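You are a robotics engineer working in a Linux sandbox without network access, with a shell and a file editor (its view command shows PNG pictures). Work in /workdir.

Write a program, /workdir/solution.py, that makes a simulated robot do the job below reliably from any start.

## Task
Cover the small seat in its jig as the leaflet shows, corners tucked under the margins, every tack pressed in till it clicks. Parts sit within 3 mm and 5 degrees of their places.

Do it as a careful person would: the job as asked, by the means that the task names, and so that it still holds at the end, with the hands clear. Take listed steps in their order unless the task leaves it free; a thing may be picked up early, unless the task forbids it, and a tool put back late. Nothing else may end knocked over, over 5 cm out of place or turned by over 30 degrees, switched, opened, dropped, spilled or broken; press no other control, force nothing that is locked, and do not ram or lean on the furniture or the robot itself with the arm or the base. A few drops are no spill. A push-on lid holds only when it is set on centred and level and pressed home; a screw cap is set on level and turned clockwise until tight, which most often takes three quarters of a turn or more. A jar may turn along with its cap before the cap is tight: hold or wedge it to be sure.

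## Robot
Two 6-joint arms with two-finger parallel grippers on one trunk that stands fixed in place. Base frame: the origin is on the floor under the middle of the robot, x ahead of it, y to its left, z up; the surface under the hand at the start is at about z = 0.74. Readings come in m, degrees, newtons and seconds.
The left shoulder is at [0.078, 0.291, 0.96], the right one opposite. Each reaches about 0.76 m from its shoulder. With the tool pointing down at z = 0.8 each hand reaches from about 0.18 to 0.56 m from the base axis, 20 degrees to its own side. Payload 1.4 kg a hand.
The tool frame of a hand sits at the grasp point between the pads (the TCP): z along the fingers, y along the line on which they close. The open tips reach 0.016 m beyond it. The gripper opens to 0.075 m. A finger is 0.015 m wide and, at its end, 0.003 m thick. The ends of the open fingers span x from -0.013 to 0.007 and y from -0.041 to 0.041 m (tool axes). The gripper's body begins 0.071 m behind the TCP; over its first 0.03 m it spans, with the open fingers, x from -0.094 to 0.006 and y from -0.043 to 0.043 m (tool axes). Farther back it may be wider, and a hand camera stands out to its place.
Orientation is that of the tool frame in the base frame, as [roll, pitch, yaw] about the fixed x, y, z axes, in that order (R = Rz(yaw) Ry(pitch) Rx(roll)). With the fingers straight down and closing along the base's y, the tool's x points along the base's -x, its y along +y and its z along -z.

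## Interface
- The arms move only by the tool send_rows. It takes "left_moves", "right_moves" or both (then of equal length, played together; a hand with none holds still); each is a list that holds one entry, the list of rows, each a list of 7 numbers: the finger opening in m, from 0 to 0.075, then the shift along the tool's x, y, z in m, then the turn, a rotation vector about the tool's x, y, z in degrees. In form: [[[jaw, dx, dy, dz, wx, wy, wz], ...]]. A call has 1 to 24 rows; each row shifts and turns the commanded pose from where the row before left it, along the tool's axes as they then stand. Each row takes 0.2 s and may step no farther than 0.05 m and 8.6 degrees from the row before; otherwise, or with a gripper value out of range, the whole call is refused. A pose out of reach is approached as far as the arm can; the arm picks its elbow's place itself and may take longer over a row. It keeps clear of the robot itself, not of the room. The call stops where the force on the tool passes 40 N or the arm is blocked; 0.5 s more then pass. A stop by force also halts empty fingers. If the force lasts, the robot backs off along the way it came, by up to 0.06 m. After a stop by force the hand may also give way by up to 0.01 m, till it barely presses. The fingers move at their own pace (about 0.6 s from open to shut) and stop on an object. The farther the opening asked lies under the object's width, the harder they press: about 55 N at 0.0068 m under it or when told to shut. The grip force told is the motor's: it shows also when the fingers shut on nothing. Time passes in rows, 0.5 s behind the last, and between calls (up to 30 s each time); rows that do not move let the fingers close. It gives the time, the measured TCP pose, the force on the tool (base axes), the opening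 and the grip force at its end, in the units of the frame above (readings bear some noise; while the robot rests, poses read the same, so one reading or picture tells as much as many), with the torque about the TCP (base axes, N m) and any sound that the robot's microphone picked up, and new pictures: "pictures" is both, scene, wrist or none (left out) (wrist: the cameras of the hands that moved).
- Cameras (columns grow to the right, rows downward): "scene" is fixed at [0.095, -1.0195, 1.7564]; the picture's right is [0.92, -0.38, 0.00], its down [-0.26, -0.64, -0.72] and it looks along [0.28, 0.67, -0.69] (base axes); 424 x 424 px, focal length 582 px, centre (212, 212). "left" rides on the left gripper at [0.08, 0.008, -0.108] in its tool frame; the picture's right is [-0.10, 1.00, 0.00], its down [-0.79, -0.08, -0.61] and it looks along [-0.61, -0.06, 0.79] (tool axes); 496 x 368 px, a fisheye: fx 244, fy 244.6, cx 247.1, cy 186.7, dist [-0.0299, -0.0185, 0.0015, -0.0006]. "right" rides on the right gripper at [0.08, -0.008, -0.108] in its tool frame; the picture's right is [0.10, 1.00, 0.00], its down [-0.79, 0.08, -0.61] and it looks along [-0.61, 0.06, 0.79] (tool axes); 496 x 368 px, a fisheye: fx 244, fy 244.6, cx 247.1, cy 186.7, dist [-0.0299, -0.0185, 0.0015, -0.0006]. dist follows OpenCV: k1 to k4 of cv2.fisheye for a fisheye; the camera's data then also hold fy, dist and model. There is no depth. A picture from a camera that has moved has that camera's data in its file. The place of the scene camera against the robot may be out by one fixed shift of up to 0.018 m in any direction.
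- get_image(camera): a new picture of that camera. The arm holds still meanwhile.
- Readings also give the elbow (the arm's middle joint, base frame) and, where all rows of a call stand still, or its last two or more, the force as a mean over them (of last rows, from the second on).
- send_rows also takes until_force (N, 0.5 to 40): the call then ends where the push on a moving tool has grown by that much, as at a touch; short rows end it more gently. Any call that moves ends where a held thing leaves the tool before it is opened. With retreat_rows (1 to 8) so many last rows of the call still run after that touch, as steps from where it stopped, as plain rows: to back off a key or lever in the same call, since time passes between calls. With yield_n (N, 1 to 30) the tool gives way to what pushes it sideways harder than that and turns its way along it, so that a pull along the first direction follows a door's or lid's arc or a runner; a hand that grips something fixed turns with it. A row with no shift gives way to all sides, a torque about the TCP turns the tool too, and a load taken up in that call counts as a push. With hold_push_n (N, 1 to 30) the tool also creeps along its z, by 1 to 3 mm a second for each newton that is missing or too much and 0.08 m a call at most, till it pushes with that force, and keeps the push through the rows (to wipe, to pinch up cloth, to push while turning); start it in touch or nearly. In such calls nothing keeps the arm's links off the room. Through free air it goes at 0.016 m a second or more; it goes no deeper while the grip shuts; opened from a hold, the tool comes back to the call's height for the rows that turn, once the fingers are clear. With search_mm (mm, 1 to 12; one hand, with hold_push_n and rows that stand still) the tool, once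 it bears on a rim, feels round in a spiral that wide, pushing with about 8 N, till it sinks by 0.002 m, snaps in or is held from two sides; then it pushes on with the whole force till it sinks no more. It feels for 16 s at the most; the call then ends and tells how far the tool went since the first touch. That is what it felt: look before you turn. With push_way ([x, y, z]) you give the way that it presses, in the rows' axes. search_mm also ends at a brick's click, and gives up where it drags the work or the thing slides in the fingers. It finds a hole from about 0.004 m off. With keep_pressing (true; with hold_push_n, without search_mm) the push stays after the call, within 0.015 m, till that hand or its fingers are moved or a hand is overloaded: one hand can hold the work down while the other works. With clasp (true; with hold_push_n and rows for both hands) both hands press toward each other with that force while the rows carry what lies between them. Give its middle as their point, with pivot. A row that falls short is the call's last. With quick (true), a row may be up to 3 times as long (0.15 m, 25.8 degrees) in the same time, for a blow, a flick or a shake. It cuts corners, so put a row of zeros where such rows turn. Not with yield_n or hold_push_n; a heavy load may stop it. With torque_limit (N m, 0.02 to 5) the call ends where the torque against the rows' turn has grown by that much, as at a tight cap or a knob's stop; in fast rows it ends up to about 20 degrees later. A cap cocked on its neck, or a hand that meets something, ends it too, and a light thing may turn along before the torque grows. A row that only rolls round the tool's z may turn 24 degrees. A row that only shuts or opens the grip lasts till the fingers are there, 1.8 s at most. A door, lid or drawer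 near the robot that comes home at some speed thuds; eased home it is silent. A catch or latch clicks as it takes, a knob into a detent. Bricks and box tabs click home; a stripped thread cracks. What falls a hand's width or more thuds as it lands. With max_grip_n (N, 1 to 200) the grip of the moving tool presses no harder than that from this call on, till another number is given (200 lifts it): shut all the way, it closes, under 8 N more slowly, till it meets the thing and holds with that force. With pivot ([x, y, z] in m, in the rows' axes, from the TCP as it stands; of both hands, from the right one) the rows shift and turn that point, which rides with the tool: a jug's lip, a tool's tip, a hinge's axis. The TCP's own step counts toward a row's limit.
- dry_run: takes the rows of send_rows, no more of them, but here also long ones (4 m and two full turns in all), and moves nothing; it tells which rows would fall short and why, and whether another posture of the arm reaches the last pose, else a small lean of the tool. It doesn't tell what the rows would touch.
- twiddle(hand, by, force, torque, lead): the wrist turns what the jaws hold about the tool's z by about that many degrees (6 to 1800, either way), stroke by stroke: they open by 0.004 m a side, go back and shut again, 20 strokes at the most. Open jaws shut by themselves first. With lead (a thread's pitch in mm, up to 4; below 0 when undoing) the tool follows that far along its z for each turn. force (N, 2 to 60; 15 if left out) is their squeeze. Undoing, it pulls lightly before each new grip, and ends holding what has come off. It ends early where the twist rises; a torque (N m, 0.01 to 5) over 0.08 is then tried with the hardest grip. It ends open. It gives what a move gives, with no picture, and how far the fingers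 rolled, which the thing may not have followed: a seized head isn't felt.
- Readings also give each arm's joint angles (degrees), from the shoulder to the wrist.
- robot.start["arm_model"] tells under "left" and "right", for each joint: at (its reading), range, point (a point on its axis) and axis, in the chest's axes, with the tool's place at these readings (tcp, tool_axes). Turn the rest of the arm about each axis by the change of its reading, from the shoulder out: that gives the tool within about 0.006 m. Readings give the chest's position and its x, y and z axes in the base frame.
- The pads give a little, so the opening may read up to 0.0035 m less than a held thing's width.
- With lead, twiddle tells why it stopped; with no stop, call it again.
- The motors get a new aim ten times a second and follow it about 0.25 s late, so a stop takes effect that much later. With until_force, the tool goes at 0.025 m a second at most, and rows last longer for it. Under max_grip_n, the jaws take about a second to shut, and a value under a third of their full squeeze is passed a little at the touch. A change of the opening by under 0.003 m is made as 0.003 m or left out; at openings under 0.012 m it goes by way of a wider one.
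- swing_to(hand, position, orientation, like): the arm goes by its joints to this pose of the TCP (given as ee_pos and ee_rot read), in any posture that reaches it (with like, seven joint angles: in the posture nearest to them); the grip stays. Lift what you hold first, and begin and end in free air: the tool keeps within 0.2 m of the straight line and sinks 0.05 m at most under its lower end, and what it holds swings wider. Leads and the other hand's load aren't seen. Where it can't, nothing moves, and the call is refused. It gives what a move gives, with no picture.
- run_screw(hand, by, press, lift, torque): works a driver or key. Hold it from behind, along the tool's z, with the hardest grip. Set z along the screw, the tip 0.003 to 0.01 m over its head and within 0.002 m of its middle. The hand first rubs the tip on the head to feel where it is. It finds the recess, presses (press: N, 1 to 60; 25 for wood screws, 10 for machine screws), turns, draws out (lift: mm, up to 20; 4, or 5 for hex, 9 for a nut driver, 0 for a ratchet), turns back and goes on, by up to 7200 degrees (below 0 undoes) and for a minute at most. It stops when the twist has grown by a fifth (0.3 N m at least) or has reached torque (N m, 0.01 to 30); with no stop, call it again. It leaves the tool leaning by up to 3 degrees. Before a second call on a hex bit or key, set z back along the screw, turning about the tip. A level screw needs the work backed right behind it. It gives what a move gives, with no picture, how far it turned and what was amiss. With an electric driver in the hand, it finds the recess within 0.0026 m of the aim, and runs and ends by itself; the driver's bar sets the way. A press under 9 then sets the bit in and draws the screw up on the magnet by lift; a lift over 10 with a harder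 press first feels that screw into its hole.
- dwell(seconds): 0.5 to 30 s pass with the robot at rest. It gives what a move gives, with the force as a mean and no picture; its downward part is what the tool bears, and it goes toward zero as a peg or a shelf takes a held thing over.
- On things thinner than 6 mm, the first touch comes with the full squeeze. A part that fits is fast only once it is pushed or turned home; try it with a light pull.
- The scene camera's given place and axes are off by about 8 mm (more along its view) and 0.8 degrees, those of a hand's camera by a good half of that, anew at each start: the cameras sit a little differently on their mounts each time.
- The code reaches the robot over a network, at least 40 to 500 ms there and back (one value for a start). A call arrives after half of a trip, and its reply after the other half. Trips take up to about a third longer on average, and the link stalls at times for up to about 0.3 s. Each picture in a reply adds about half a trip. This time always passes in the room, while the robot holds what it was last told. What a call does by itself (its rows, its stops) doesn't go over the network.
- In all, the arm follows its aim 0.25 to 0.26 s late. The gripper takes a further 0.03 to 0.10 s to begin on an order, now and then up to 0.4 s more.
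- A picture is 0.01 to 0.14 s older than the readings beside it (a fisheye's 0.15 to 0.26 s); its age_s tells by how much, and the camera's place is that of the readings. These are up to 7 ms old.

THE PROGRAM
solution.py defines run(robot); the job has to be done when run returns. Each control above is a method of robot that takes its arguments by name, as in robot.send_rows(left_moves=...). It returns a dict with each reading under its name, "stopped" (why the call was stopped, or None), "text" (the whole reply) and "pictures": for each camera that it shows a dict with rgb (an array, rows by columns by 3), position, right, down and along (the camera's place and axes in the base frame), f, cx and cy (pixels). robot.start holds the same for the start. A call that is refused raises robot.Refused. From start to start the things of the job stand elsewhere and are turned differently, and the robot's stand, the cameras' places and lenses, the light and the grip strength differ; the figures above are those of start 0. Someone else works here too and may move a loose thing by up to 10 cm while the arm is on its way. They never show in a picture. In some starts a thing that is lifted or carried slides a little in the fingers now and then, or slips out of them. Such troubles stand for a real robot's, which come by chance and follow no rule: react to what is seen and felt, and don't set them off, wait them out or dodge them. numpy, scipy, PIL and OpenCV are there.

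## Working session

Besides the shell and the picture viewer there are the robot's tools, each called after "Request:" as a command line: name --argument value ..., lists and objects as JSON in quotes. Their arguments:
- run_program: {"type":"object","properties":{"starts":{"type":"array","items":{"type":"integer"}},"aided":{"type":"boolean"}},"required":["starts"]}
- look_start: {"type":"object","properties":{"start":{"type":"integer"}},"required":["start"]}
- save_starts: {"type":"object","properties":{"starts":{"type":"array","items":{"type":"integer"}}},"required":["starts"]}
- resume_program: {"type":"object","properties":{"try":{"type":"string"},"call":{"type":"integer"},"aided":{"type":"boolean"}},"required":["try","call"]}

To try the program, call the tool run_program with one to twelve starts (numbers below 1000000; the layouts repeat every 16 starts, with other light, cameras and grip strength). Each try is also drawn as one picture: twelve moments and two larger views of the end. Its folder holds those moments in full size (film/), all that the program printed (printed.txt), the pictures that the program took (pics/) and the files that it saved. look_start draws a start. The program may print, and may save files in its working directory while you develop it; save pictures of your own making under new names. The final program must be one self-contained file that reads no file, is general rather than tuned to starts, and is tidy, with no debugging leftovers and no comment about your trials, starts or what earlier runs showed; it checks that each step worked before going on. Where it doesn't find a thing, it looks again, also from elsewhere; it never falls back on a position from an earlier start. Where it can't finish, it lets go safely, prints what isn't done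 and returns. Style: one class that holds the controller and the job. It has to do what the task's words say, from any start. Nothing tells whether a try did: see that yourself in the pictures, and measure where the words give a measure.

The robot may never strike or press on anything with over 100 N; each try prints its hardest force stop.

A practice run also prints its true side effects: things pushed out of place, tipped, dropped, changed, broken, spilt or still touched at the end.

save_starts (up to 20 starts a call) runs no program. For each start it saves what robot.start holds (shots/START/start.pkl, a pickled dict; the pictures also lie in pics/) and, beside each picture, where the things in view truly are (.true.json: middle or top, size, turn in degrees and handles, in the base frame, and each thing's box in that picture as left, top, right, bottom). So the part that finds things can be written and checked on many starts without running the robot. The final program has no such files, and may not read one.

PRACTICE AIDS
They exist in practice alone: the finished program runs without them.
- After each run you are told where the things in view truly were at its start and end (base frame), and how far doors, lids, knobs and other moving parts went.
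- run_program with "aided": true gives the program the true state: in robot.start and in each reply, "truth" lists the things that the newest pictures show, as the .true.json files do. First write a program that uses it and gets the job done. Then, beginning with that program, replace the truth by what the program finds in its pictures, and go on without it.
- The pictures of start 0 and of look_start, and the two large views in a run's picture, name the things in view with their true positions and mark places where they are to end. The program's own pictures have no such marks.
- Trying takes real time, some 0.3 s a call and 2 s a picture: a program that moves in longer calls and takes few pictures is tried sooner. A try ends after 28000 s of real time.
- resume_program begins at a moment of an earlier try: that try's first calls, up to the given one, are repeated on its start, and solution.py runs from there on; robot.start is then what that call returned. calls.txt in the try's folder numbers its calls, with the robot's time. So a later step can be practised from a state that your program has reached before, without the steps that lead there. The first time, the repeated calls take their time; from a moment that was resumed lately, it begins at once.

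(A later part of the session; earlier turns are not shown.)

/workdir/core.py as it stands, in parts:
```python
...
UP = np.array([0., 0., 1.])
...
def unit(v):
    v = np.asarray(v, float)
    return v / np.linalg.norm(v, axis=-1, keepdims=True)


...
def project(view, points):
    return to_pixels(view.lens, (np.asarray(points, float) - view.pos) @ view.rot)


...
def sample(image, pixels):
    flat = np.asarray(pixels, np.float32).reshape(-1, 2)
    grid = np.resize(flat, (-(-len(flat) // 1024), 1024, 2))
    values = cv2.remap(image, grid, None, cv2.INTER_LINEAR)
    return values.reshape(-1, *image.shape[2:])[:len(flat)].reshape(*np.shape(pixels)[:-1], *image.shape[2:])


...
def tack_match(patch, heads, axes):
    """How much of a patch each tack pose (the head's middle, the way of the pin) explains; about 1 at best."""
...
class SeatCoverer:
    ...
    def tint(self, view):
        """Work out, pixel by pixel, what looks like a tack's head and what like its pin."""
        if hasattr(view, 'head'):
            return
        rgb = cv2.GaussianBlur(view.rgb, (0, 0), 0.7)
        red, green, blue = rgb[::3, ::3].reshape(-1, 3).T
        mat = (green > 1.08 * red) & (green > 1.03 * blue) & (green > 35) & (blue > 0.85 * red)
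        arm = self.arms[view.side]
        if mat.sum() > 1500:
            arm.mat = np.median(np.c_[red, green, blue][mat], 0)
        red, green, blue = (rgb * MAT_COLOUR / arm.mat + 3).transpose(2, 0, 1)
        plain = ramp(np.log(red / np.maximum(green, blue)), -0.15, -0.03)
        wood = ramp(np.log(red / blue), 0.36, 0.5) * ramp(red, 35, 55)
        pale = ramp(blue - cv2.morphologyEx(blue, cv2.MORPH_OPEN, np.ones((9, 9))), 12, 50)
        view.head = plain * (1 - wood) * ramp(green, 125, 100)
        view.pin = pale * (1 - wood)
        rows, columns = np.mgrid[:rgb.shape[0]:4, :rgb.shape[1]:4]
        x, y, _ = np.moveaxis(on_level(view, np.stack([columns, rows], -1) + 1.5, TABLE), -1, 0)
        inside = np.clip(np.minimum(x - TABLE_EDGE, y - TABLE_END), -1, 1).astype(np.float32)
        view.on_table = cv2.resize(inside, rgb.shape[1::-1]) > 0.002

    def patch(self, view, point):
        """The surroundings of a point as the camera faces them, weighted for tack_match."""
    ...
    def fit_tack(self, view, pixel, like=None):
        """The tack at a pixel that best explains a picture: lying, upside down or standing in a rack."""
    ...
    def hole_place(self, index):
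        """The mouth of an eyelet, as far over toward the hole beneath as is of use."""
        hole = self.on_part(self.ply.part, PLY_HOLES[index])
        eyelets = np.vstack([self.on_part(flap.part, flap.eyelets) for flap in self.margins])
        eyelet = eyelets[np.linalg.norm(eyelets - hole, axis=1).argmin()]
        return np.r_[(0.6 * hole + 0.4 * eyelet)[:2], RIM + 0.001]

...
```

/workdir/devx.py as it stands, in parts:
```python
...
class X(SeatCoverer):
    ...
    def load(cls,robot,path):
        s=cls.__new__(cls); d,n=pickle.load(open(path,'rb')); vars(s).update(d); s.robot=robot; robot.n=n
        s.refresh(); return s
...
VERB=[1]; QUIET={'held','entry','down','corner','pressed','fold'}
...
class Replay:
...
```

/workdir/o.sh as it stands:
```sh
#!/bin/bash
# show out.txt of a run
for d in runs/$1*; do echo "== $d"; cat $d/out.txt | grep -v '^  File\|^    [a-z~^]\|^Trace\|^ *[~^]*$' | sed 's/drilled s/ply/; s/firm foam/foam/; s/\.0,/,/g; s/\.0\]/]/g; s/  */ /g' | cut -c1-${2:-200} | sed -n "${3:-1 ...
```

```bash
cd /workdir && sed -n 1330,1745p core.py
```

```text
                hinge = flap.pivot + along * flap.axis
                way = [hinge + radius * turn(np.radians(angle) * flap.axis) @ UP - edge for radius, angle in sweep]
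                way += [hinge + inward * flap.inward + up * UP - tip for inward, up in ((0.016, 0.013), (0.022, 0.))]
                way.insert(0, way[0] + 0.03 * UP)
                if (all(self.stretch(arm, pos, rot) < 0.506 for pos in way)
                        and all(self.clearance(pos + 0.002 * UP, rot, 0., RIM) > 0.0028 for pos in way)
                        and all(self.reaches(arm, way[k], rot, 0) for k in (0, 1, -1))):
                    return arm, rot, way
        raise Trouble(f'neither hand can get at the {flap.name}')

    def fold(self, flap):
        """Sweep a flap in from outside and press it down on the ply."""
        box = self.boxes.pop(flap.name, None)
        arm, rot, way = self.plan_fold(flap)
        self.use(arm)
        self.note(arm, 'fold', flap.name, arm.side, np.round(way[1], 3), np.round(rot[:, 2], 2), np.round(rot[:, 0], 2))
        if box is not None:
            self.boxes[flap.name] = box
        self.travel(arm, way[0], rot, jaw=0.)
        self.settle(arm, way[1], rot, within=0.002, rows=4)
        self.move(arm, *((pos, rot) for pos in way[2:]), step=0.006)
        self.nudge(arm, -0.004 * UP, rest=1)
        self.note(arm, 'pressed', np.round(way[-1], 4))
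        self.nudge(arm, 0.03 * UP)
        self.set_flap(flap, 91.3, 1.5)
        self.boxes.pop(flap.name)

    def lies_flat(self, view, flap):
        """Whether a margin's eyelets show flat on the ply, or a corner's linen covers it."""
        if len(flap.eyelets):
            return sum(mark[0] == flap.part for mark in view.marks) >= 2
        pixels = project(view, [flap.pivot + inward * flap.inward + along * flap.axis
                                for inward in (0.018, 0.022, 0.026) for along in (-0.003, 0, 0.003)])
        shares = looks_like('linen', sample(view.rgb, pixels)) * sample(view.free, pixels)
        self.note(self.active, 'corner', flap.name, shares.mean())
        return shares.mean() > 0.7

    def fold_flaps(self, flaps):
        for _ in range(4):
            for flap in flaps:
                try:
                    self.fold(flap)
                except Trouble as trouble:
                    print(f'{trouble}; trying again')
                    self.let_go(self.active, 0.)
                    self.set_flap(flap, 91.3, 1.5)
                flap.tries += 1
            for place in [np.array([0.01, 0, RIM])] + [flap.pivot + 0.02 * flap.inward for flap in flaps]:
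                view = self.look_at(place) if flaps else None
                flaps = [flap for flap in flaps if view is None or not self.lies_flat(view, flap)]
            if not flaps:
                return
            for flap in flaps:
                self.set_flap(flap, 0, 45)
                flap.part = None
        raise Trouble(f'the {flaps[0].name} doesn\'t stay down')

    # ---------------------------------------------------------------- tacks

    def grasps(self, tack):
        """Ways to take a tack, each with its merit: across the head, by the pin or end to end."""
        level = unit(tack.axis * [1, 1, 0] + 1e-9)
        heading = bearing(level)
        if abs(tack.axis[2]) > 0.85:
            ways = [('head', yaw, 0., 0., jaw) for yaw in range(-165, 181, 15) for jaw in (0.028, 0.022)]
        else:
            ways = [(kind, heading + turned + flip, along, aside, jaw) for flip in (0, 180)
                    for kind, turned, places, jaws in (
                        ('head', 0, [(0, 0), (0.003, 0), (-0.003, 0)], (0.028, 0.022)),
                        ('pin', 0, [(0.012, 0), (0.015, 0), (0.018, 0)], (0.014, 0.009)),
                        ('ends', 90, [(0.007, 0), (0.007, 0.003), (0.007, -0.003)], (0.032,)))
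                    for along, aside in places for jaw in jaws]
        for kind, yaw, along, aside, jaw in ways:
            point = tack.head + along * tack.axis + aside * np.cross(UP, level)
            depth = min(0.0045 if kind == 'pin' else 0.006, point[2] - tack.ground - 0.0012)
            for pitch in (-30, -15, 0, 15, 30, 40, 47):
                rot = attitude(yaw, pitch)
                pos = point - rot @ [-0.002 + 0.005 * np.sin(np.radians(pitch)), 0, 0.013]
                pos[2] = point[2] - depth + finger_extent(rot, -UP)
                gap = self.clearance(pos, rot, jaw, tack.ground)
                if gap > -0.0005:
                    merit = (1000 * min(gap, 0.0035) - {'head': 0, 'pin': 1.6, 'ends': 2}[kind] - abs(pitch - 5) / 60
                             - 150 * abs(along * (kind == 'head') + aside) + 20 * jaw)
                    yield Bag(kind=kind, pos=pos, rot=rot, jaw=jaw, yaw=yaw, pitch=pitch, merit=merit)

    def steep_grasp(self, arm, tack):
        """A grasp from which the hand can go on to hold the tack pin down over the seat, or None."""
        if tack.axis[2] < -0.9:
            grasps = [grasp for grasp in self.grasps(tack) if grasp.pitch > 45]
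            grasps.sort(key=lambda grasp: abs(wrap(grasp.yaw - self.radial(arm, tack.head))) / 60 - grasp.merit)
            return next((grasp for grasp in grasps if self.reaches(arm, grasp.pos, grasp.rot)), None)
        if abs(tack.axis[2]) > 0.1 or tack.ground > 0:
            return None
        rot = attitude(bearing(-tack.axis), -STEEP)
        pos = tack.head + tack.axis * (0.0055 - finger_extent(rot, tack.axis))
        pos[2] = tack.ground + 0.0015 + finger_extent(rot, -UP)
        if self.clearance(pos, rot, 0.027, tack.ground) > 0.002 and self.reaches(arm, pos, rot):
            return Bag(kind='head', pos=pos, rot=rot, jaw=0.027)
        return None

    def lay_bys(self, arm, start):
        """Free places on the mat, the handiest first, where a tack would lie right for the arm's steep grasp."""
        spots = [np.array([x, y, HEAD_RADIUS]) for x in (-0.16, -0.18, -0.09) for y in np.arange(-0.39, 0.4, 0.03)]
        spots.sort(key=lambda spot: np.linalg.norm(spot) + 0.5 * np.linalg.norm(spot - start) + 0.1 * (spot[0] < -0.17))
        for head in spots:
            near = min([np.linalg.norm(tack.head - head) for tack in self.tacks], default=1)
            if near < 0.04 or box_gaps(head[None], self.obstacles()[2:]).min() < 0.022:
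                continue
            for yaw in (90, -90, 65, -65, 115, -115, 140, -140, 180):
                if all(self.steep_grasp(arm, Bag(head=head + [shift, 0, 0], axis=tack_axis(yaw + turned, 0), ground=0.))
                       for shift, turned in ((0.005, 7), (-0.005, -7), (0.005, -7), (-0.005, 7))):
                    yield Bag(head=head, axis=tack_axis(yaw, 0), ground=0., tries=0)

    def lay_pose(self, arm, held, place, margin=0.0025):
        """The tool's pose that lays a held tack on its side at a place, or None."""
        for pitch, rise in sorted(((pitch, np.degrees(np.arcsin((attitude(0, pitch) @ held.axis)[2])))
                                   for pitch in (0, 15, -15, 30, -30, 40, 47)), key=lambda pair: abs(pair[1]) // 5):
            if not -15 < rise < 22:
                continue
            rot = attitude(bearing(place.axis) - bearing(attitude(0, pitch) @ held.axis), pitch)
            pos = place.head - rot @ held.head
            pos[2] = 0.001 + max(tack_extent(rot @ held.axis, -UP) - (rot @ held.head)[2], finger_extent(rot, -UP))
            if self.clearance(pos, rot, 0.034, 0.) > margin and self.reaches(arm, pos, rot):
                return pos, rot
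        return None

    def note_tacks(self, view, place):
        """Renew the list of loose tacks by a picture; it is trusted most round the place that it is aimed at."""
        taken = [self.hole_place(index) for index, state in enumerate(self.holes) if state != 'empty']
        taken += list(self.on_part(self.ply.part, FINGER_HOLES))
        seen = [self.fit_tack(view, pixel) for pixel in self.spot_tacks(view)]
        seen = [tack for tack in seen if tack.score > 0.6 and tack.head[0] < MAT_BACK
                and np.linalg.norm((taken - tack.head)[:, :2], axis=1).min() > 0.014]
        for tack in seen:
            tack.tries = max([old.tries for old in self.tacks if np.linalg.norm(old.head - tack.head) < 0.018], default=0)
        self.tacks = seen + [old for old in self.tacks
                             if all(np.linalg.norm(old.head - tack.head) > 0.018 for tack in seen)
                             and (np.linalg.norm((old.head - place)[:2]) > 0.05 or self.patch(view, old.head).seen < 0.8)]

    def view_ground(self, place, distance, turned=0):
        """Look down on a place for tacks; returns the picture, or None if neither arm gets there."""
        arms = self.nearest_arms(place + [0, 0.06 if self.active.side == 'left' else -0.06, 0])
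        for arm in arms:
            pose = self.vantage(arm, place, distance, turned)
            if pose is not None:
                self.use(arm)
                self.travel(arm, *pose, jaw=0.06)
                view = self.look(arm)
                self.note_tacks(view, place)
                return view
        return None

    def seek_tacks(self, times):
        """Look over the front of the table; from the second time on farther afield and from other sides."""
        for side in (-1, 1) if self.active.side == 'right' else (1, -1):
            for x, y in TACK_GROUNDS if times else TACK_GROUNDS[:3]:
                if side * y > TABLE_END:
                    self.view_ground(np.array([x, side * y, 0.]), 0.23, side * (0, 0, 45, -45)[times % 4])

    def inspect(self, tack):
        """Look closely at a tack; from further sides unless it is plain how it lies."""
        last = None
        for turned in np.roll([0, 60, -60], -int(tack.tries > 1) * int(tack.tries)):
            place = tack.head
            view = self.view_ground(place, 0.17, turned)
            if view is None:
                continue
            tack = min(self.tacks, key=lambda other: np.linalg.norm(other.head - place), default=None)
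            if tack is None or np.linalg.norm(tack.head - place) > 0.03:
                raise Trouble('a tack isn\'t where it was')
            self.note(self.active, 'inspect', tack, round(tack.score, 2), round(bearing(tack.axis)))
            plain = tack.score > 0.9 and abs(tack.axis[2]) < 0.1 and unit(view.pos - tack.head)[2] > 0.9
            if plain or last is not None and last.axis @ tack.axis > 0.98:
                return tack
            last = tack
        raise Trouble('it isn\'t clear how a tack lies')

    def take_tack(self, arm, tack, grasp):
        """Take a tack and note its pose in the tool's axes."""
        self.use(arm)
        self.travel(arm, grasp.pos + 0.025 * UP, grasp.rot, jaw=grasp.jaw)
        view = self.look(arm)
        again = self.fit_tack(view, project(view, tack.head), like=tack)
        if again.score < 0.45 or np.linalg.norm(again.head - tack.head) > 0.006:
            raise Trouble('a tack has moved')
        self.note(arm, 'again', again, grasp.kind, round(again.score, 2), np.round((again.head - tack.head) * 1000, 1))
        pos = grasp.pos + again.head - tack.head
        self.settle(arm, pos + 0.007 * UP, grasp.rot, rows=3)
        self.steer(arm, pos, grasp.rot, rows=3)
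        self.grip(arm, 0., 25)
        if abs(arm.width - GRIP_WIDTHS[grasp.kind]) > 0.0017:
            raise Trouble('the fingers don\'t get hold of a tack')
        self.tacks = [other for other in self.tacks if other is not tack]
        arm.held = held = self.in_hand(Bag(head=again.head, axis=tack.axis), *self.tool(arm))
        held.width, held.tries = arm.width, tack.tries
        if grasp.kind != 'ends':
            held.head[1], held.axis = 0, unit(held.axis * [1, 0, 1])
        self.nudge(arm, 0.025 * UP)
        self.note(arm, 'lifted', held, np.round(held.head * 1000, 1))
        self.check_hold(arm, 'tack', held.width - 0.002)

    @staticmethod
    def in_hand(tack, pos, rot):
        return Bag(head=rot.T @ (tack.head - pos), axis=rot.T @ tack.axis)

    def lay_down(self, arm, place):
        pos, rot = self.lay_pose(arm, arm.held, place, -0.002) or (None, None)
        self.goal(arm, pos, rot)
        self.travel(arm, pos + 0.02 * UP, rot)
        self.check_hold(arm, 'tack', arm.held.width - 0.002)
        self.steer(arm, pos, rot, rows=4)
        place.tries, arm.held = arm.held.tries, None
        self.tacks.append(place)
        self.let_go(arm, arm.width + 0.012)

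    def shift_tack(self, tack):
        """Lay a tack down where an arm that reaches an empty eyelet can take it steeply; returns how it then lies."""
        pin_down = Bag(head=np.array([0., 0., 0.009]), axis=attitude(0, 90 - STEEP).T @ -UP)
        users = [arm for arm in self.nearest_arms(tack.head) if self.choose_hole(arm, pin_down) is not None]
        grasps = sorted(self.grasps(tack), key=lambda grasp: -grasp.merit)
        for user, arm in product(users, self.nearest_arms(tack.head)):
            possible = list(islice((grasp for grasp in grasps if self.reaches(arm, grasp.pos, grasp.rot)), 12))
            possible = possible[min(max(int(tack.tries) - 2, 0) * 2, len(possible) // 2):]
            places = list(islice(self.lay_bys(user, tack.head), 30 if possible else 0))
            for grasp, place in product(possible, places):
                if self.lay_pose(arm, self.in_hand(tack, grasp.pos, grasp.rot), place):
                    self.note(arm, 'shift', grasp.kind, round(grasp.yaw), grasp.pitch, round(grasp.merit, 1), place.head, round(bearing(place.axis)))
                    self.take_tack(arm, tack, grasp)
                    self.lay_down(arm, place)
                    return place
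        raise Trouble('neither hand can get at a tack')

    def hole_place(self, index):
        """The mouth of an eyelet, as far over toward the hole beneath as is of use."""
        hole = self.on_part(self.ply.part, PLY_HOLES[index])
        eyelets = np.vstack([self.on_part(flap.part, flap.eyelets) for flap in self.margins])
        eyelet = eyelets[np.linalg.norm(eyelets - hole, axis=1).argmin()]
        return np.r_[(0.6 * hole + 0.4 * eyelet)[:2], RIM + 0.001]

    def insert_pose(self, arm, held, index):
        """The tool's pose that has a held tack's point at the mouth of an eyelet, or None."""
        hole, pitch = self.hole_place(index), min(np.degrees(np.arctan2(held.axis[0], held.axis[2])), 53)
        for turned in (0, 15, -15, 30, -30, 45, -45):
            rot = attitude(self.radial(arm, hole) + turned, pitch)
            pos = hole - rot @ (held.head + PIN_END * held.axis)
            if (self.clearance(pos - 0.009 * UP, rot, 0.027, RIM) > 0.003 and self.stretch(arm, pos, rot) < 0.503
                    and self.reaches(arm, pos - 0.01 * UP, rot, 0.06)):
                return pos, rot
        return None

    def choose_hole(self, arm, held):
        """The empty eyelet that an arm should fill next: its own side and the back come first."""
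        side = 1 if arm.side == 'left' else -1
        order = np.argsort(-PLY_HOLES @ [0.7, side, 0] + 0.3 * self.misses)
        return next((int(i) for i in order if self.holes[i] == 'empty' and self.insert_pose(arm, held, i)), None)

    def insert_tack(self, arm, index):
        """Stand the held tack in an eyelet, feeling round for the opening."""
        held = arm.held
        pos, rot = self.insert_pose(arm, held, index) or (None, None)
        self.goal(arm, pos, rot)
        self.travel(arm, pos + 0.05 * UP, rot)
        self.look(arm)
        self.note(arm, 'carried', held, index)
        mouth = self.hole_place(index) - rot @ (held.head + PIN_END * held.axis)
        ahead = unit(rot[:, 2] * [1, 1, 0])
        for along, aside in FEELERS:
            self.check_hold(arm, 'tack', held.width - 0.002)
            pos = mouth + along * ahead + aside * np.cross(UP, ahead)
            self.settle(arm, pos + 0.004 * UP, rot, rows=2 if along or aside else 5)
            self.note(arm, 'over', held, np.round(self.hole_place(index) * 1000, 1))
            self.steer(arm, pos - 0.005 * UP, rot, rows=4)
            if self.tool(arm)[0][2] > pos[2] - 0.003:
                self.ease(arm, np.zeros(3), np.zeros(3), rows=10, swirl=0.002)
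            if self.tool(arm)[0][2] < pos[2] - 0.003:
                self.ease(arm, -0.006 * UP, np.zeros(3), rows=6, swirl=0.001)
            self.note(arm, 'tried', held, round((pos[2] - self.tool(arm)[0][2]) * 1000, 1))
            if self.tool(arm)[0][2] < pos[2] - 0.007:
                self.holes[index], arm.held = 'standing', None
                self.boxes[index] = bounds([np.r_[self.hole_place(index)[:2], TACK_TOP - HEAD_RADIUS]], HEAD_RADIUS)
                self.let_go(arm, 0.026, 0.025)
                return
        self.misses[index] += 1
        raise Trouble('a tack doesn\'t go into its eyelet')

    def stand_tack(self, tack):
        """Bring a loose tack into an empty eyelet, by way of a lay-by if it lies awkwardly; returns which eyelet."""
        for _ in range(3):
            tack = self.inspect(tack)
            for arm in self.nearest_arms(tack.head):
                grasp = self.steep_grasp(arm, tack)
                index = grasp and self.choose_hole(arm, self.in_hand(tack, grasp.pos, grasp.rot))
                if index is not None:
                    self.take_tack(arm, tack, grasp)
                    self.insert_tack(arm, index)
                    return index
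            tack = self.shift_tack(tack)
        raise Trouble('a tack doesn\'t come to lie right')

    def press_plan(self, index):
        """The arm and the steepest pose that has the ends of its shut fingers on a tack's head."""
        top = np.r_[self.hole_place(index)[:2], TACK_TOP]
        ways = product(self.arms.values(), (5, 15, 22, 28, 33, 38, 43, 48, 53), (0, 20, -20))
        for arm, pitch, turned in sorted(ways, key=lambda way: way[1] + 12 * (way[0] is not self.active)):
            rot = attitude(self.radial(arm, top) + turned, pitch)
            points = SHUT_FINGERS @ rot.T
            pos = top - points[points[:, 2] < points[:, 2].min() + 0.0003].mean(0)
            if (self.stretch(arm, pos, rot) < 0.495 and self.reaches(arm, pos - 0.01 * UP, rot, 0.045)
                    and self.clearance(pos + 0.006 * UP, rot, 0.) > 0.004 and self.clearance(pos, rot, None) > 0.006):
                self.note(arm, 'press', index, arm.side, pitch, turned)
                return arm, pos, rot
        raise Trouble('neither hand can press a tack')

    def see_standing(self, view, index):
        """The tack that a picture shows upright in an eyelet, or None."""
        like = Bag(head=np.r_[self.hole_place(index)[:2], TACK_TOP - HEAD_HALF], axis=-UP, ground=TACK_TOP - 2 * HEAD_HALF)
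        tack = self.fit_tack(view, project(view, like.head), like)
        self.note(self.active, 'standing', round(tack.score, 2), tack.score and np.round((tack.head - like.head) * 1000, 1))
        return tack if tack.score > 0.6 and np.linalg.norm(tack.head - like.head) < 0.004 else None

    def press_tack(self, index):
        """Press a standing tack till it clicks. The foam gives under a slow push, so the push is a brisk one."""
        arm, pos, rot = self.press_plan(index)
        self.use(arm)
        self.travel(arm, pos + 0.025 * UP, rot, jaw=0.)
        view = self.look(arm)
        tack = self.see_standing(view, index)
        if tack is None:
            self.holes[index] = 'empty'
            del self.boxes[index]
            self.tacks.append(Bag(head=self.hole_place(index) + HEAD_RADIUS * UP, axis=UP, ground=RIM, score=0, tries=0))
            raise Trouble('a tack doesn\'t stand in its eyelet')
        pos[:2] += (tack.head - self.hole_place(index))[:2]
        for gap in RUN_UPS:
            self.settle(arm, pos + gap * UP, rot, within=0.0012)
            before, since = arm.aim, len(self.sounds)
            rows = self.rows_to(arm, before[0] - (0.06 + gap) * UP, before[1], 0.15)
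            self.send(arm, rows + self.rows_to(arm, before[0] + 0.01 * UP, before[1], 0.15), quick=True)
            self.note(arm, 'jab', gap)
            self.loosen()
            if self.reply['stopped']:
                self.let_go(arm, 0., 0.02)
            if any('snap' in sound or 'click' in sound for sound in self.sounds[since:]):
                self.holes[index] = 'home'
                break
        self.move(arm, (pos + 0.03 * UP, rot))
        self.look(arm)
        if self.holes[index] != 'home':
            raise Trouble('a tack doesn\'t click')

    def recover(self):
        """After a mishap: lay down a tack that is still held, or note about where it fell, and draw the hand up."""
        arm = self.active
        held = arm.held
        self.resync(arm)
        if held is not None and arm.width > 0.0012:
            if self.tool(arm)[0][2] < 0.1:
                self.nudge(arm, 0.025 * UP)
            for place in islice(self.lay_bys(arm, self.tool(arm)[0]), 30):
                if self.lay_pose(arm, held, place):
                    return self.lay_down(arm, place)
        if held is not None:
            below = np.r_[self.tool(arm)[0][:2], 0]
            below[2] = self.ground_under(below) + HEAD_RADIUS
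            self.tacks.append(Bag(head=below, axis=UP, ground=0., score=0, tries=held.tries))
        arm.held = None
        self.let_go(arm, min(arm.width + 0.01, 0.075) if arm.jaw < arm.width - 0.002 else arm.jaw, 0.025)

    def set_tacks(self):
        searches = 0
        for _ in range(70):
            if all(state == 'home' for state in self.holes):
                return
            tacks = [tack for tack in self.tacks if tack.tries < 7]
            try:
                if self.active.held is not None:
                    self.recover()
                elif 'empty' not in self.holes:
                    self.press_tack(self.holes.index('standing'))
                elif tacks:
                    side = 1 if self.active.side == 'left' else -1
                    tack = min(tacks, key=lambda tack: tack.tries + abs(tack.head[1]) + 0.8 * (side * tack.head[1] < -0.05))
                    tack.tries += 1
                    self.press_tack(self.stand_tack(tack))
                elif searches < 6:
                    searches += 1
                    self.seek_tacks(searches - 1)
                else:
                    break
            except Trouble as trouble:
                print(f'{trouble}; going on')
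                self.attempt(self.recover)
        raise Trouble(f'only {self.holes.count("home")} of the {len(self.holes)} tacks have clicked')

    @staticmethod
    def attempt(step, *arguments):
        try:
            step(*arguments)
        except Trouble as trouble:
            print(trouble)

    # ---------------------------------------------------------------- the job

    def prepare(self):
        self.find_jig()
        self.survey()
        for slab in (self.foam, self.ply):
            self.seat_slab(slab)
        self.fold_flaps(self.corners)
        self.ply.covered = True
        self.fold_flaps(self.margins)
```

```bash
cd /workdir && ./o.sh 037 150 | grep -v "inspect\|isn't where\|   !\|standing 0.0" | head -90; grep -h "stops so" runs/03[2-7]*/out.txt | tail -3 | cut -c1-300; cat t30.py
```

```text
== runs/037_start0
#167 r shift head 20 0 4.0 [-0.16 0.03 0.008] -65 t 399 p [-183 2 57] w 0.06
#169 r again head 0.98 [ 1.8 -0.7 0. ] | mid [-165 -22 8] 90 err [ 2.8 0.3 -0. ] 91 | t 403 p [-177 -25 43] w 0.027
#175 r lifted [-1.9 0. 10.2] | mid [-166 -22 30] 90 err [3.3 0.1 0.6] 91 | t 417 p [-174 -25 40] w 0.0148
#183 r again head 0.97 [ 1. -0.9 0. ] | mid [-163 23 8] 90 err [ 0.8 -1.5 -0. ] 91 | t 435 p [-169 36 44] w 0.027
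#188 r lifted [-0. 0. 14.3] | mid [-164 23 29] 90 err [ 0.3 -1.1 0.8] 91 | t 446 p [-170 36 41] w 0.0148
#191 r carried 7 | mid [ 30 -100 110] 4 err [ 1.4 -0.3 -1.5] 5 | t 455 p [ 20 -103 125] w 0.0148
#193 r over [ 29.2 -100.1 47. ] | mid [ 30 -100 62] 4 err [ 2.1 -1.2 -0.2] 5 | t 460 p [ 19 -103 77] w 0.0148
#195 r tried 10.2 | mid [ 31 -100 48] 3 err [ 2.1 -0.1 -0.2] 4 | t 466 p [ 20 -103 63] w 0.0148
#197 r press 7 right 15 0 t 469 p [ 20 -103 86] w 0.0258
#199 r standing 1.27 [-2.4 -1. 0. ] t 474 p [ 28 -102 102] w 0.0
 !203 snap None []
#203 r jab 0.009 t 483 p [ 22 -104 90] w 0.0
#207 r shift head 90 0 4.0 [-0.16 -0.09 0.008] -65 t 489 p [-166 -141 60] w 0.06
#209 r again head 0.94 [0.3 1.5 0. ] | mid [-191 -150 8] 90 err [ 0.9 2.3 -0. ] 91 | t 494 p [-192 -161 43] w 0.0281
#217 r lifted [-1.9 0. 10.7] | mid [-192 -151 31] 90 err [0.8 2. 0.1] 91 | t 512 p [-192 -160 42] w 0.0151
#225 r again head 0.97 [-0. -0.7 0. ] | mid [-158 -94 8] 90 err [ 0.3 -1.3 -0. ] 91 | t 532 p [-164 -81 45] w 0.027
#229 r lifted [-0. 0. 13.9] | mid [-157 -95 30] 90 err [ 0.7 -1.6 0.3] 91 | t 541 p [-164 -82 42] w 0.0148
#232 r carried 0 | mid [ 76 -58 111] 4 err [ 0.9 -0.4 -1.4] 5 | t 550 p [ 66 -61 126] w 0.0148
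#234 r over [ 75.7 -59.5 47. ] | mid [ 76 -59 61] 4 err [ 1.3 -1.4 -1.6] 5 | t 555 p [ 66 -62 77] w 0.0148
#237 r tried 8.4 | mid [ 77 -59 50] 4 err [ 0.7 -0.5 -0.4] 4 | t 565 p [ 66 -63 65] w 0.0148
#239 r press 0 right 22 0 t 568 p [ 66 -63 87] w 0.0258
#241 r standing 1.28 [-4.5 -2.2 0. ] t 572 p [ 74 -62 100] w 0.0
a tack doesn't stand in its eyelet; going on
#257 r shift head 338 30 3.6 [-0.16 -0.09 0.008] -65 t 600 p [-153 -201 62] w 0.06
#259 r again head 1.52 [ 2.6 -1.1 0. ] | mid [-183 -208 8] 90 err [ 1.8 -0.2 -0. ] 91 | t 605 p [-186 -208 43] w 0.0281
#263 r lifted [ 1.6 0. 11.1] | mid [-187 -208 29] 91 err [ 0.9 -1.1 0.2] 92 | t 614 p [-184 -209 40] w 0.0148
#272 r again head 1.03 [-0.1 -0.6 0. ] | mid [-157 -98 8] 90 err [ 0.4 -1.6 -0. ] 91 | t 634 p [-162 -83 45] w 0.0284
#276 r lifted [-0. 0. 13.6] | mid [-157 -99 30] 90 err [ 0.4 -1.5 0.3] 92 | t 643 p [-163 -86 42] w 0.0148
#279 r carried 0 | mid [ 76 -59 111] 4 err [ 0.5 -0.7 -1.1] 5 | t 651 p [ 66 -62 126] w 0.0148
the right hand doesn't get to its place; going on
#293 r shift head -1 15 3.9 [-0.16 0.03 0.008] -65 t 686 p [-152 -401 60] w 0.06
#295 r again head 1.29 [0.6 0. 0. ] | mid [-174 -394 8] 90 err [ 2.3 0.7 -0. ] 91 | t 690 p [-183 -392 44] w 0.0281
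#300 r lifted [-0.2 0. 11.9] | mid [-175 -395 30] 90 err [2.7 0.2 0.4] 91 | t 702 p [-186 -395 42] w 0.0148
#310 r again head 1.02 [ 1.1 -0.6 0. ] | mid [-158 26 8] 90 err [ 0.7 -1.3 -0. ] 91 | t 725 p [-166 42 48] w 0.027
#315 r lifted [-0.7 0. 13.4] | mid [-159 25 30] 90 err [ 0.9 -1. 0.6] 91 | t 736 p [-166 37 41] w 0.0148
#318 r carried 0 | mid [ 76 -54 117] 3 err [ 0.9 -0.4 -1.4] 4 | t 745 p [ 66 -58 131] w 0.0148
the right hand doesn't get to its place; going on
#333 r shift head 45 47 -0.7 [-0.18 -0.09 0.008] -65 t 781 p [-222 86 44] w 0.0597
the right hand has no clear way; going on
#340 l shift head -80 30 3.5 [-0.18 0.09 0.008] 65 t 800 p [-161 133 59] w 0.0603
#342 l again head 0.97 [ 0.5 -1.9 0. ] | mid [-137 142 8] 90 err [ 1. -3.2 -0. ] 91 | t 806 p [-139 157 42] w 0.0232
#350 l lifted [ 1.1 0. 11.5] | mid [-138 143 29] 90 err [ 0.4 -2.8 0.5] 91 | t 825 p [-140 155 40] w 0.0148
a place is out of the left arm's reach; going on
#357 l shift head -5 15 3.9 [-0.09 0.39 0.008] -90 t 843 p [-89 304 58] w 0.0597
#359 l again head 1.17 [ 0.1 -0.1 0. ] | mid [-109 316 8] 90 err [ 1.5 0.4 -0. ] 91 | t 847 p [-122 317 41] w 0.0278
#366 l lifted [-1.1 0. 12.3] | mid [-110 317 30] 90 err [1.1 1. 0.4] 91 | t 864 p [-121 318 42] w 0.0148
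#374 l again head 1.01 [-0.6 0.1 0. ] | mid [-90 386 8] 90 err [-0.2 -1. -0. ] 91 | t 884 p [-90 399 41] w 0.0267
#380 l lifted [-0.7 0. 12.9] | mid [-92 386 31] 90 err [-0.2 -1.4 0.2] 92 | t 897 p [-92 399 42] w 0.0148
#383 l carried 6 | mid [ 29 105 109] 4 err [ 0.1 -1. -0.2] 6 | t 906 p [ 20 110 123] w 0.0148
#388 l over [ 29.8 101.7 47. ] | mid [ 31 101 62] 4 err [-0.1 -0.9 -0.1] 5 | t 920 p [ 22 106 76] w 0.0148
#390 l tried 9.8 | mid [ 31 102 48] 4 err [-0.2 -0.4 0.2] 5 | t 926 p [ 22 107 62] w 0.0148
#392 l press 6 left 22 0 t 928 p [ 20 108 82] w 0.0258
#394 l standing 1.09 [-1.5 0.4 0. ] t 932 p [ 26 105 100] w 0.0
 !398 snap None []
#398 l jab 0.009 t 941 p [ 24 105 97] w 0.0
#402 l shift head 49 0 4.0 [-0.09 0.39 0.008] -90 t 946 p [-63 342 58] w 0.0603
#404 l again head 1.39 [0. 0.3 0. ] | mid [-98 344 8] 90 err [-0.5 -0.6 -0. ] 91 | t 950 p [-97 347 42] w 0.0281
#409 l lifted [-1.1 0. 9.7] | mid [-100 344 31] 90 err [-0.6 -0.6 -0.3] 92 | t 962 p [-96 349 40] w 0.0148
#417 l again head 1.0 [-0.9 0. 0. ] | mid [-88 383 8] 90 err [ 0.1 -0.7 -0. ] 91 | t 979 p [-87 397 43] w 0.0287
#423 l lifted [ 0.2 0. 12.6] | mid [-89 383 30] 90 err [-0. -1.5 0.9] 92 | t 993 p [-89 397 40] w 0.0148
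#426 l carried 2 | mid [ 74 58 109] 4 err [-1.5 0.2 -1. ] 5 | t 1002 p [ 66 63 124] w 0.0148
#428 l over [75.8 60.7 47. ] | mid [76 60 61] 4 err [-1.8 -1. -0.2] 5 | t 1008 p [68 65 76] w 0.0148
#430 l tried 10.2 | mid [76 60 48] 4 err [-1.7 -1. -0.3] 5 | t 1014 p [68 65 62] w 0.0148
#432 l press 2 left 38 0 t 1016 p [67 65 82] w 0.0258
#434 l standing 1.06 [-2.7 2. 0. ] t 1020 p [71 64 99] w 0.0
 !438 snap None []
#438 l jab 0.009 t 1028 p [66 68 84] w 0.0
#442 l shift head 86 0 3.9 [-0.09 0.36 0.008] -90 t 1035 p [-143 411 53] w 0.0597
#444 l again head 1.0 [0.6 1. 0. ] | mid [-175 416 8] 90 err [ 0.2 1.8 -0. ] 91 | t 1040 p [-177 406 42] w 0.0235
#449 l lifted [-1.4 0. 10.6] | mid [-176 415 30] 90 err [-0.3 2.1 0.2] 91 | t 1051 p [-177 407 41] w 0.0151
#459 l again head 0.99 [ 0.1 -0.4 0. ] | mid [-91 354 8] 90 err [-0.5 -0.9 -0. ] 91 | t 1074 p [-90 372 44] w 0.027
#465 l lifted [ 0.2 0. 13.3] | mid [-91 354 30] 90 err [ 0.6 -1.3 0.1] 92 | t 1088 p [-93 368 41] w 0.0151
#468 l carried 8 | mid [-32 103 105] 4 err [-0.9 -0.2 -1.4] 6 | t 1097 p [-40 108 120] w 0.0151
#470 l over [-30.2 101.9 47. ] | mid [-30 102 61] 4 err [-1. -0.1 -1.9] 6 | t 1103 p [-38 108 76] w 0.0151
#472 l tried 11.3 | mid [-29 102 47] 4 err [-1.2 -0.3 -1.4] 4 | t 1109 p [-38 107 62] w 0.0148
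#474 l press 8 left 15 0 t 1111 p [-40 109 84] w 0.0258
#476 l standing 1.11 [-1.5 0.9 0. ] t 1117 p [-33 106 100] w 0.0
 !479 snap None []
#479 l jab 0.009 t 1123 p [-34 103 97] w 0.0
#483 l shift head 66 0 4.0 [-0.09 0.36 0.008] -90 t 1130 p [-21 473 47] w 0.0597
#485 l again head 1.18 [-0.2 2.3 0. ] | mid [-58 465 -4] 90 err [-0.9 -0.3 0. ] 91 | t 1134 p [-56 468 29] w 0.0278
#493 l lifted [-2.1 0. 10.7] | mid [-60 464 17] 90 err [-1.3 -0. 0.4] 92 | t 1153 p [-58 469 28] w 0.0151
#501 l again head 0.96 [-0.1 -0.4 0. ] | mid [-92 353 8] 90 err [ 0.1 -1.4 -0. ] 91 | t 1172 p [-91 368 41] w 0.027
#509 l lifted [-0.2 0. 12.7] | mid [-94 352 30] 90 err [ 0.2 -1.7 0.6] 91 | t 1190 p [-94 366 40] w 0.0148
#512 l carried 1 | mid [ 74 2 112] 4 err [-1.9 0. -0.9] 5 | t 1199 p [ 65 6 127] w 0.0148
#516 l over [75.9 0.9 47. ] | mid [77 1 62] 4 err [-2.3 -2.1 -0.8] 5 | t 1210 p [68 4 77] w 0.0148
#518 l tried 11.3 | mid [76 1 47] 4 err [-1.8 -0.4 -0.3] 5 | t 1216 p [67 4 61] w 0.0148
#520 r press 1 right 28 0 t 1218 p [-270 -420 248] w 0.0699
#524 r standing 1.19 [-4.6 -2.9 0. ] t 1230 p [ 75 3 107] w 0.0
#240 blow 0.008 0.07 5 t 524.7 p [-76.2 -58.4  70.7] lag [-1.2  0.9 51.9] F [-3. -2. 25.] w 0.0 stops so far: 1, the hardest at 40 N
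#250 blow 0.015 0.07 5 t 542.3 p [-74.6 -58.5  71.4] lag [ 0.6 -0.2 45.9] F [-2. -1. 23.] w 0.0 stops so far: 1, the hardest at 40 N
#258 blow 0.025 0.07 5 t 555.0 p [-73.7 -56.8  75.3] lag [0. 0. 0.] F [ 1. -0.  0.] w 0.0 stops so far: 2, the hardest at 40 N stopped in row 2 (right hand): the force on the tool passed its limit at 40 N (the readings are from after the stop); the commanded pose is now the measured one
from devx import *
import devx,core,time
core.print=lambda *a:None; devx.say=lambda *a:None
r=Replay('037_start0'); s=X.load(r,'runs/025_start0/folded.pkl'); VERB[0]=0
T=pickle.load(open('alltacks.pkl','rb'))
V=[];S=[]
def slim(v): return Bag(**{k:(w.astype(np.uint8) if k=='rgb' else w) for k,w in vars(v).items() if k in('side','reading','rgb','width','pos','rot','lens','free','tool_pos','tool_rot')})
nt=X.note_tacks; st=X.see_standing
def note_tacks(self,v,place):
    nt(self,v,place); V.append((slim(v),place,[(self.loc(t['centre']),t['yaw'],t['tilt']) for t in self.tru('tack')],list(self.holes)))
def see(self,v,i):
    S.append((slim(v),i,self.hole_place(i),[(self.loc(t['centre'])) for t in self.tru('tack')])); return st(self,v,i)
X.note_tacks=note_tacks; X.see_standing=see
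t0=time.time()
s.loosen()
try: s.set_tacks()
except Exception as e: print(repr(e))
print(r.i,len(r.log),time.time()-t0,len(V),len(S))
pickle.dump((V,S),open('v37.pkl','wb'))
```

```bash
cd /workdir && df -h . | tail -1; du -sh runs; ls runs/037_start0 runs/037_start0/pics | head -24; ls runs/037_start0/pics | wc -l; du -sh runs/037_start0/pics; head -5 runs/037_start0/calls.txt; sed -n 146,152p runs/037_start0/calls.txt; python -c "
import pickle
l=pickle.load(open('runs/037_start0/log.pkl','rb'))
print(sum(len(r.get('pictures') or {}) for _,_,r in l))
r=l[3][2]; print({k:(type(v).__name__) for k,v in r.items()}); print(r['text'][:1500])
"
```

```text
/dev/vda        252G  3.8G   78G   5% /
2.3G	runs
runs/037_start0:
calls.txt
end.pkl
film
film.png
log.pkl
out.txt
pics
printed.txt
solution.py

runs/037_start0/pics:
183_right.json
183_right.png
185_right.json
185_right.png
187_right.json
187_right.png
189_right.json
189_right.png
193_right.json
193_right.png
197_left.json
197_left.png
254
31M	runs/037_start0/pics
1 5.4 s send_rows
2 8.1 s send_rows
3 8.9 s send_rows
4 12.7 s send_rows
5 16.4 s send_rows
146 348.7 s send_rows
147 351.5 s send_rows
148 352.3 s send_rows
149 355.4 s send_rows
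150 356.2 s send_rows
151 359.1 s send_rows
152 359.9 s send_rows
127
{'stopped': 'NoneType', 'text': 'str', 'time_s': 'float', 'left_ee_pos': 'list', 'left_ee_rot': 'list', 'left_contact_force': 'list', 'left_mean force': 'list', 'left_ft_torque': 'list', 'left_width': 'float', 'left_grip_force': 'float', 'left_joint angles': 'list', 'left_elbow': 'list', 'right_ee_pos': 'list', 'right_ee_rot': 'list', 'right_contact_force': 'list', 'right_mean force': 'list', 'right_ft_torque': 'list', 'right_width': 'float', 'right_grip_force': 'float', 'right_joint angles': 'list', 'right_elbow': 'list', "right joints allow a turn about the tool's z of": 'list', 'chest position': 'list', 'chest axes': 'list', 'truth': 'list', 'pictures': 'dict'}
time_s: 355.4
left_ee_pos: [0.2504, 0.5081, 0.9985]
left_ee_rot: [-179.7, 1.9, -138.2]
left_contact_force: [-0.6, 1.0, 0.6]
left_mean force: [0.19, -0.21, 0.18]
left_ft_torque: [-0.01, -0.01, -0.01]
left_width: 0.0
left_grip_force: 13.3
left_joint angles: [-47.0, 10.2, 0.0, 89.0, 79.0, 89.6, -5.3]
left_elbow: [0.1051, 0.3491, 1.22]
right_ee_pos: [0.3836, -0.3459, 0.8573]
right_ee_rot: [179.7, -5.1, 164.6]
right_contact_force: [1.2, -0.4, 0.6]
right_mean force: [1.25, -0.06, -0.06]
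right_ft_torque: [0.0, 0.0, -0.03]
right_width: 0.06
right_grip_force: 0.0
right_joint angles: [-9.3, 31.3, 0.0, 94.1, 59.7, 89.1, 6.1]
right_elbow: [0.215, -0.3249, 1.1861]
right joints allow a turn about the tool's z of: [110.0, -130.0]
chest position: [-0.0002, 0.0, 0.96]
chest axes: [[1.0, 0.0, 0.0], [0.0, 1.0, 0.0], [0.0, 0.0, 1.0]]
```

```bash
cd /workdir && cat > t32.py <<'E'
from devx import *
import devx,core,time
core.print=lambda *a:None; devx.say=lambda *a:None
r=Replay('037_start0'); s=X.load(r,'runs/025_start0/folded.pkl'); VERB[0]=0
V,S=pickle.load(open('v37.pkl','rb'))
rows=[]
for v,place,truth,holes in V:
    v.rgb=v.rgb.astype(np.float32)
    C=np.array([t[0] for t in truth]).reshape(-1,3)
    for i in range(10):
        h=np.r_[s.hole_place(i)[:2],0.054]
        d=np.linalg.norm(h-v.pos); 
        if d>0.25 or unit(v.pos-h)[2]<0.6: continue
        if not sample(v.free,project(v,h[None]))[0]: continue
        there=holes[i]!='empty' or (len(C) and np.linalg.norm((C-h)[:,:2],axis=1).min()<0.005)
        p=s.patch(v,h)
        sc=tack_match(p,h[None],-UP[None])[0]
        like=Bag(head=h,axis=-UP,ground=0.05)
        t=s.fit_tack(v,project(v,h),like)
        rows.append((bool(there),i,round(d,2),round(unit(v.pos-h)[2],2),round(float(sc),2),round(float(t.score),2),round(1000*np.linalg.norm(t.head-h),1) if t.score else -1))
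    for k in ('head','pin','on_table'):
        if hasattr(v,k): delattr(v,k)
for th in (True,False):
    a=np.array([r[1:] for r in rows if r[0]==th]); print(th,len(a)); print(np.percentile(a[:,3:],[0,5,50,95,100],axis=0))
    print(a[np.argsort(a[:,3]*(1 if th else -1))[:8]])
for v,i,hp,tr in S:
    v.rgb=v.rgb.astype(np.float32); h=np.r_[hp[:2],0.054]; print(i,tack_match(s.patch(v,h),h[None],-UP[None]))
E
python t32.py
```

```text
True 212
[[ 0.56   0.71   0.   ]
 [ 0.71   1.037  0.5  ]
 [ 1.035  1.305  3.05 ]
 [ 1.23   1.45   5.245]
 [ 1.31   1.54  10.6  ]]
[[7.   0.18 0.83 0.56 0.73 1.8 ]
 [7.   0.18 0.83 0.57 0.76 2.  ]
 [7.   0.18 0.83 0.57 0.71 1.1 ]
 [7.   0.19 0.66 0.57 0.77 2.7 ]
 [7.   0.18 0.83 0.59 0.75 1.3 ]
 [7.   0.18 0.83 0.61 0.79 1.8 ]
 [7.   0.18 0.84 0.63 0.81 1.6 ]
 [7.   0.18 0.84 0.63 0.79 1.5 ]]
False 66
[[-1.38  0.   -1.  ]
 [-1.33  0.   -1.  ]
 [-1.1   0.   -1.  ]
 [-0.69  0.1  18.9 ]
 [-0.29  0.85 32.  ]]
[[ 3.    0.25  0.66 -0.29  0.85 19.2 ]
 [ 5.    0.17  0.9  -0.66  0.   -1.  ]
 [ 5.    0.18  0.82 -0.67  0.1  14.1 ]
 [ 5.    0.17  0.91 -0.69  0.   -1.  ]
 [ 5.    0.17  0.9  -0.69  0.   -1.  ]
 [ 5.    0.19  0.6  -0.71  0.   -1.  ]
 [ 5.    0.19  0.6  -0.73  0.   -1.  ]
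 [ 4.    0.2   0.79 -0.74  0.   -1.  ]]
7 [0.9846]
0 [0.8895]
6 [0.9456]
2 [0.9362]
8 [0.9188]
1 [0.7996]
```

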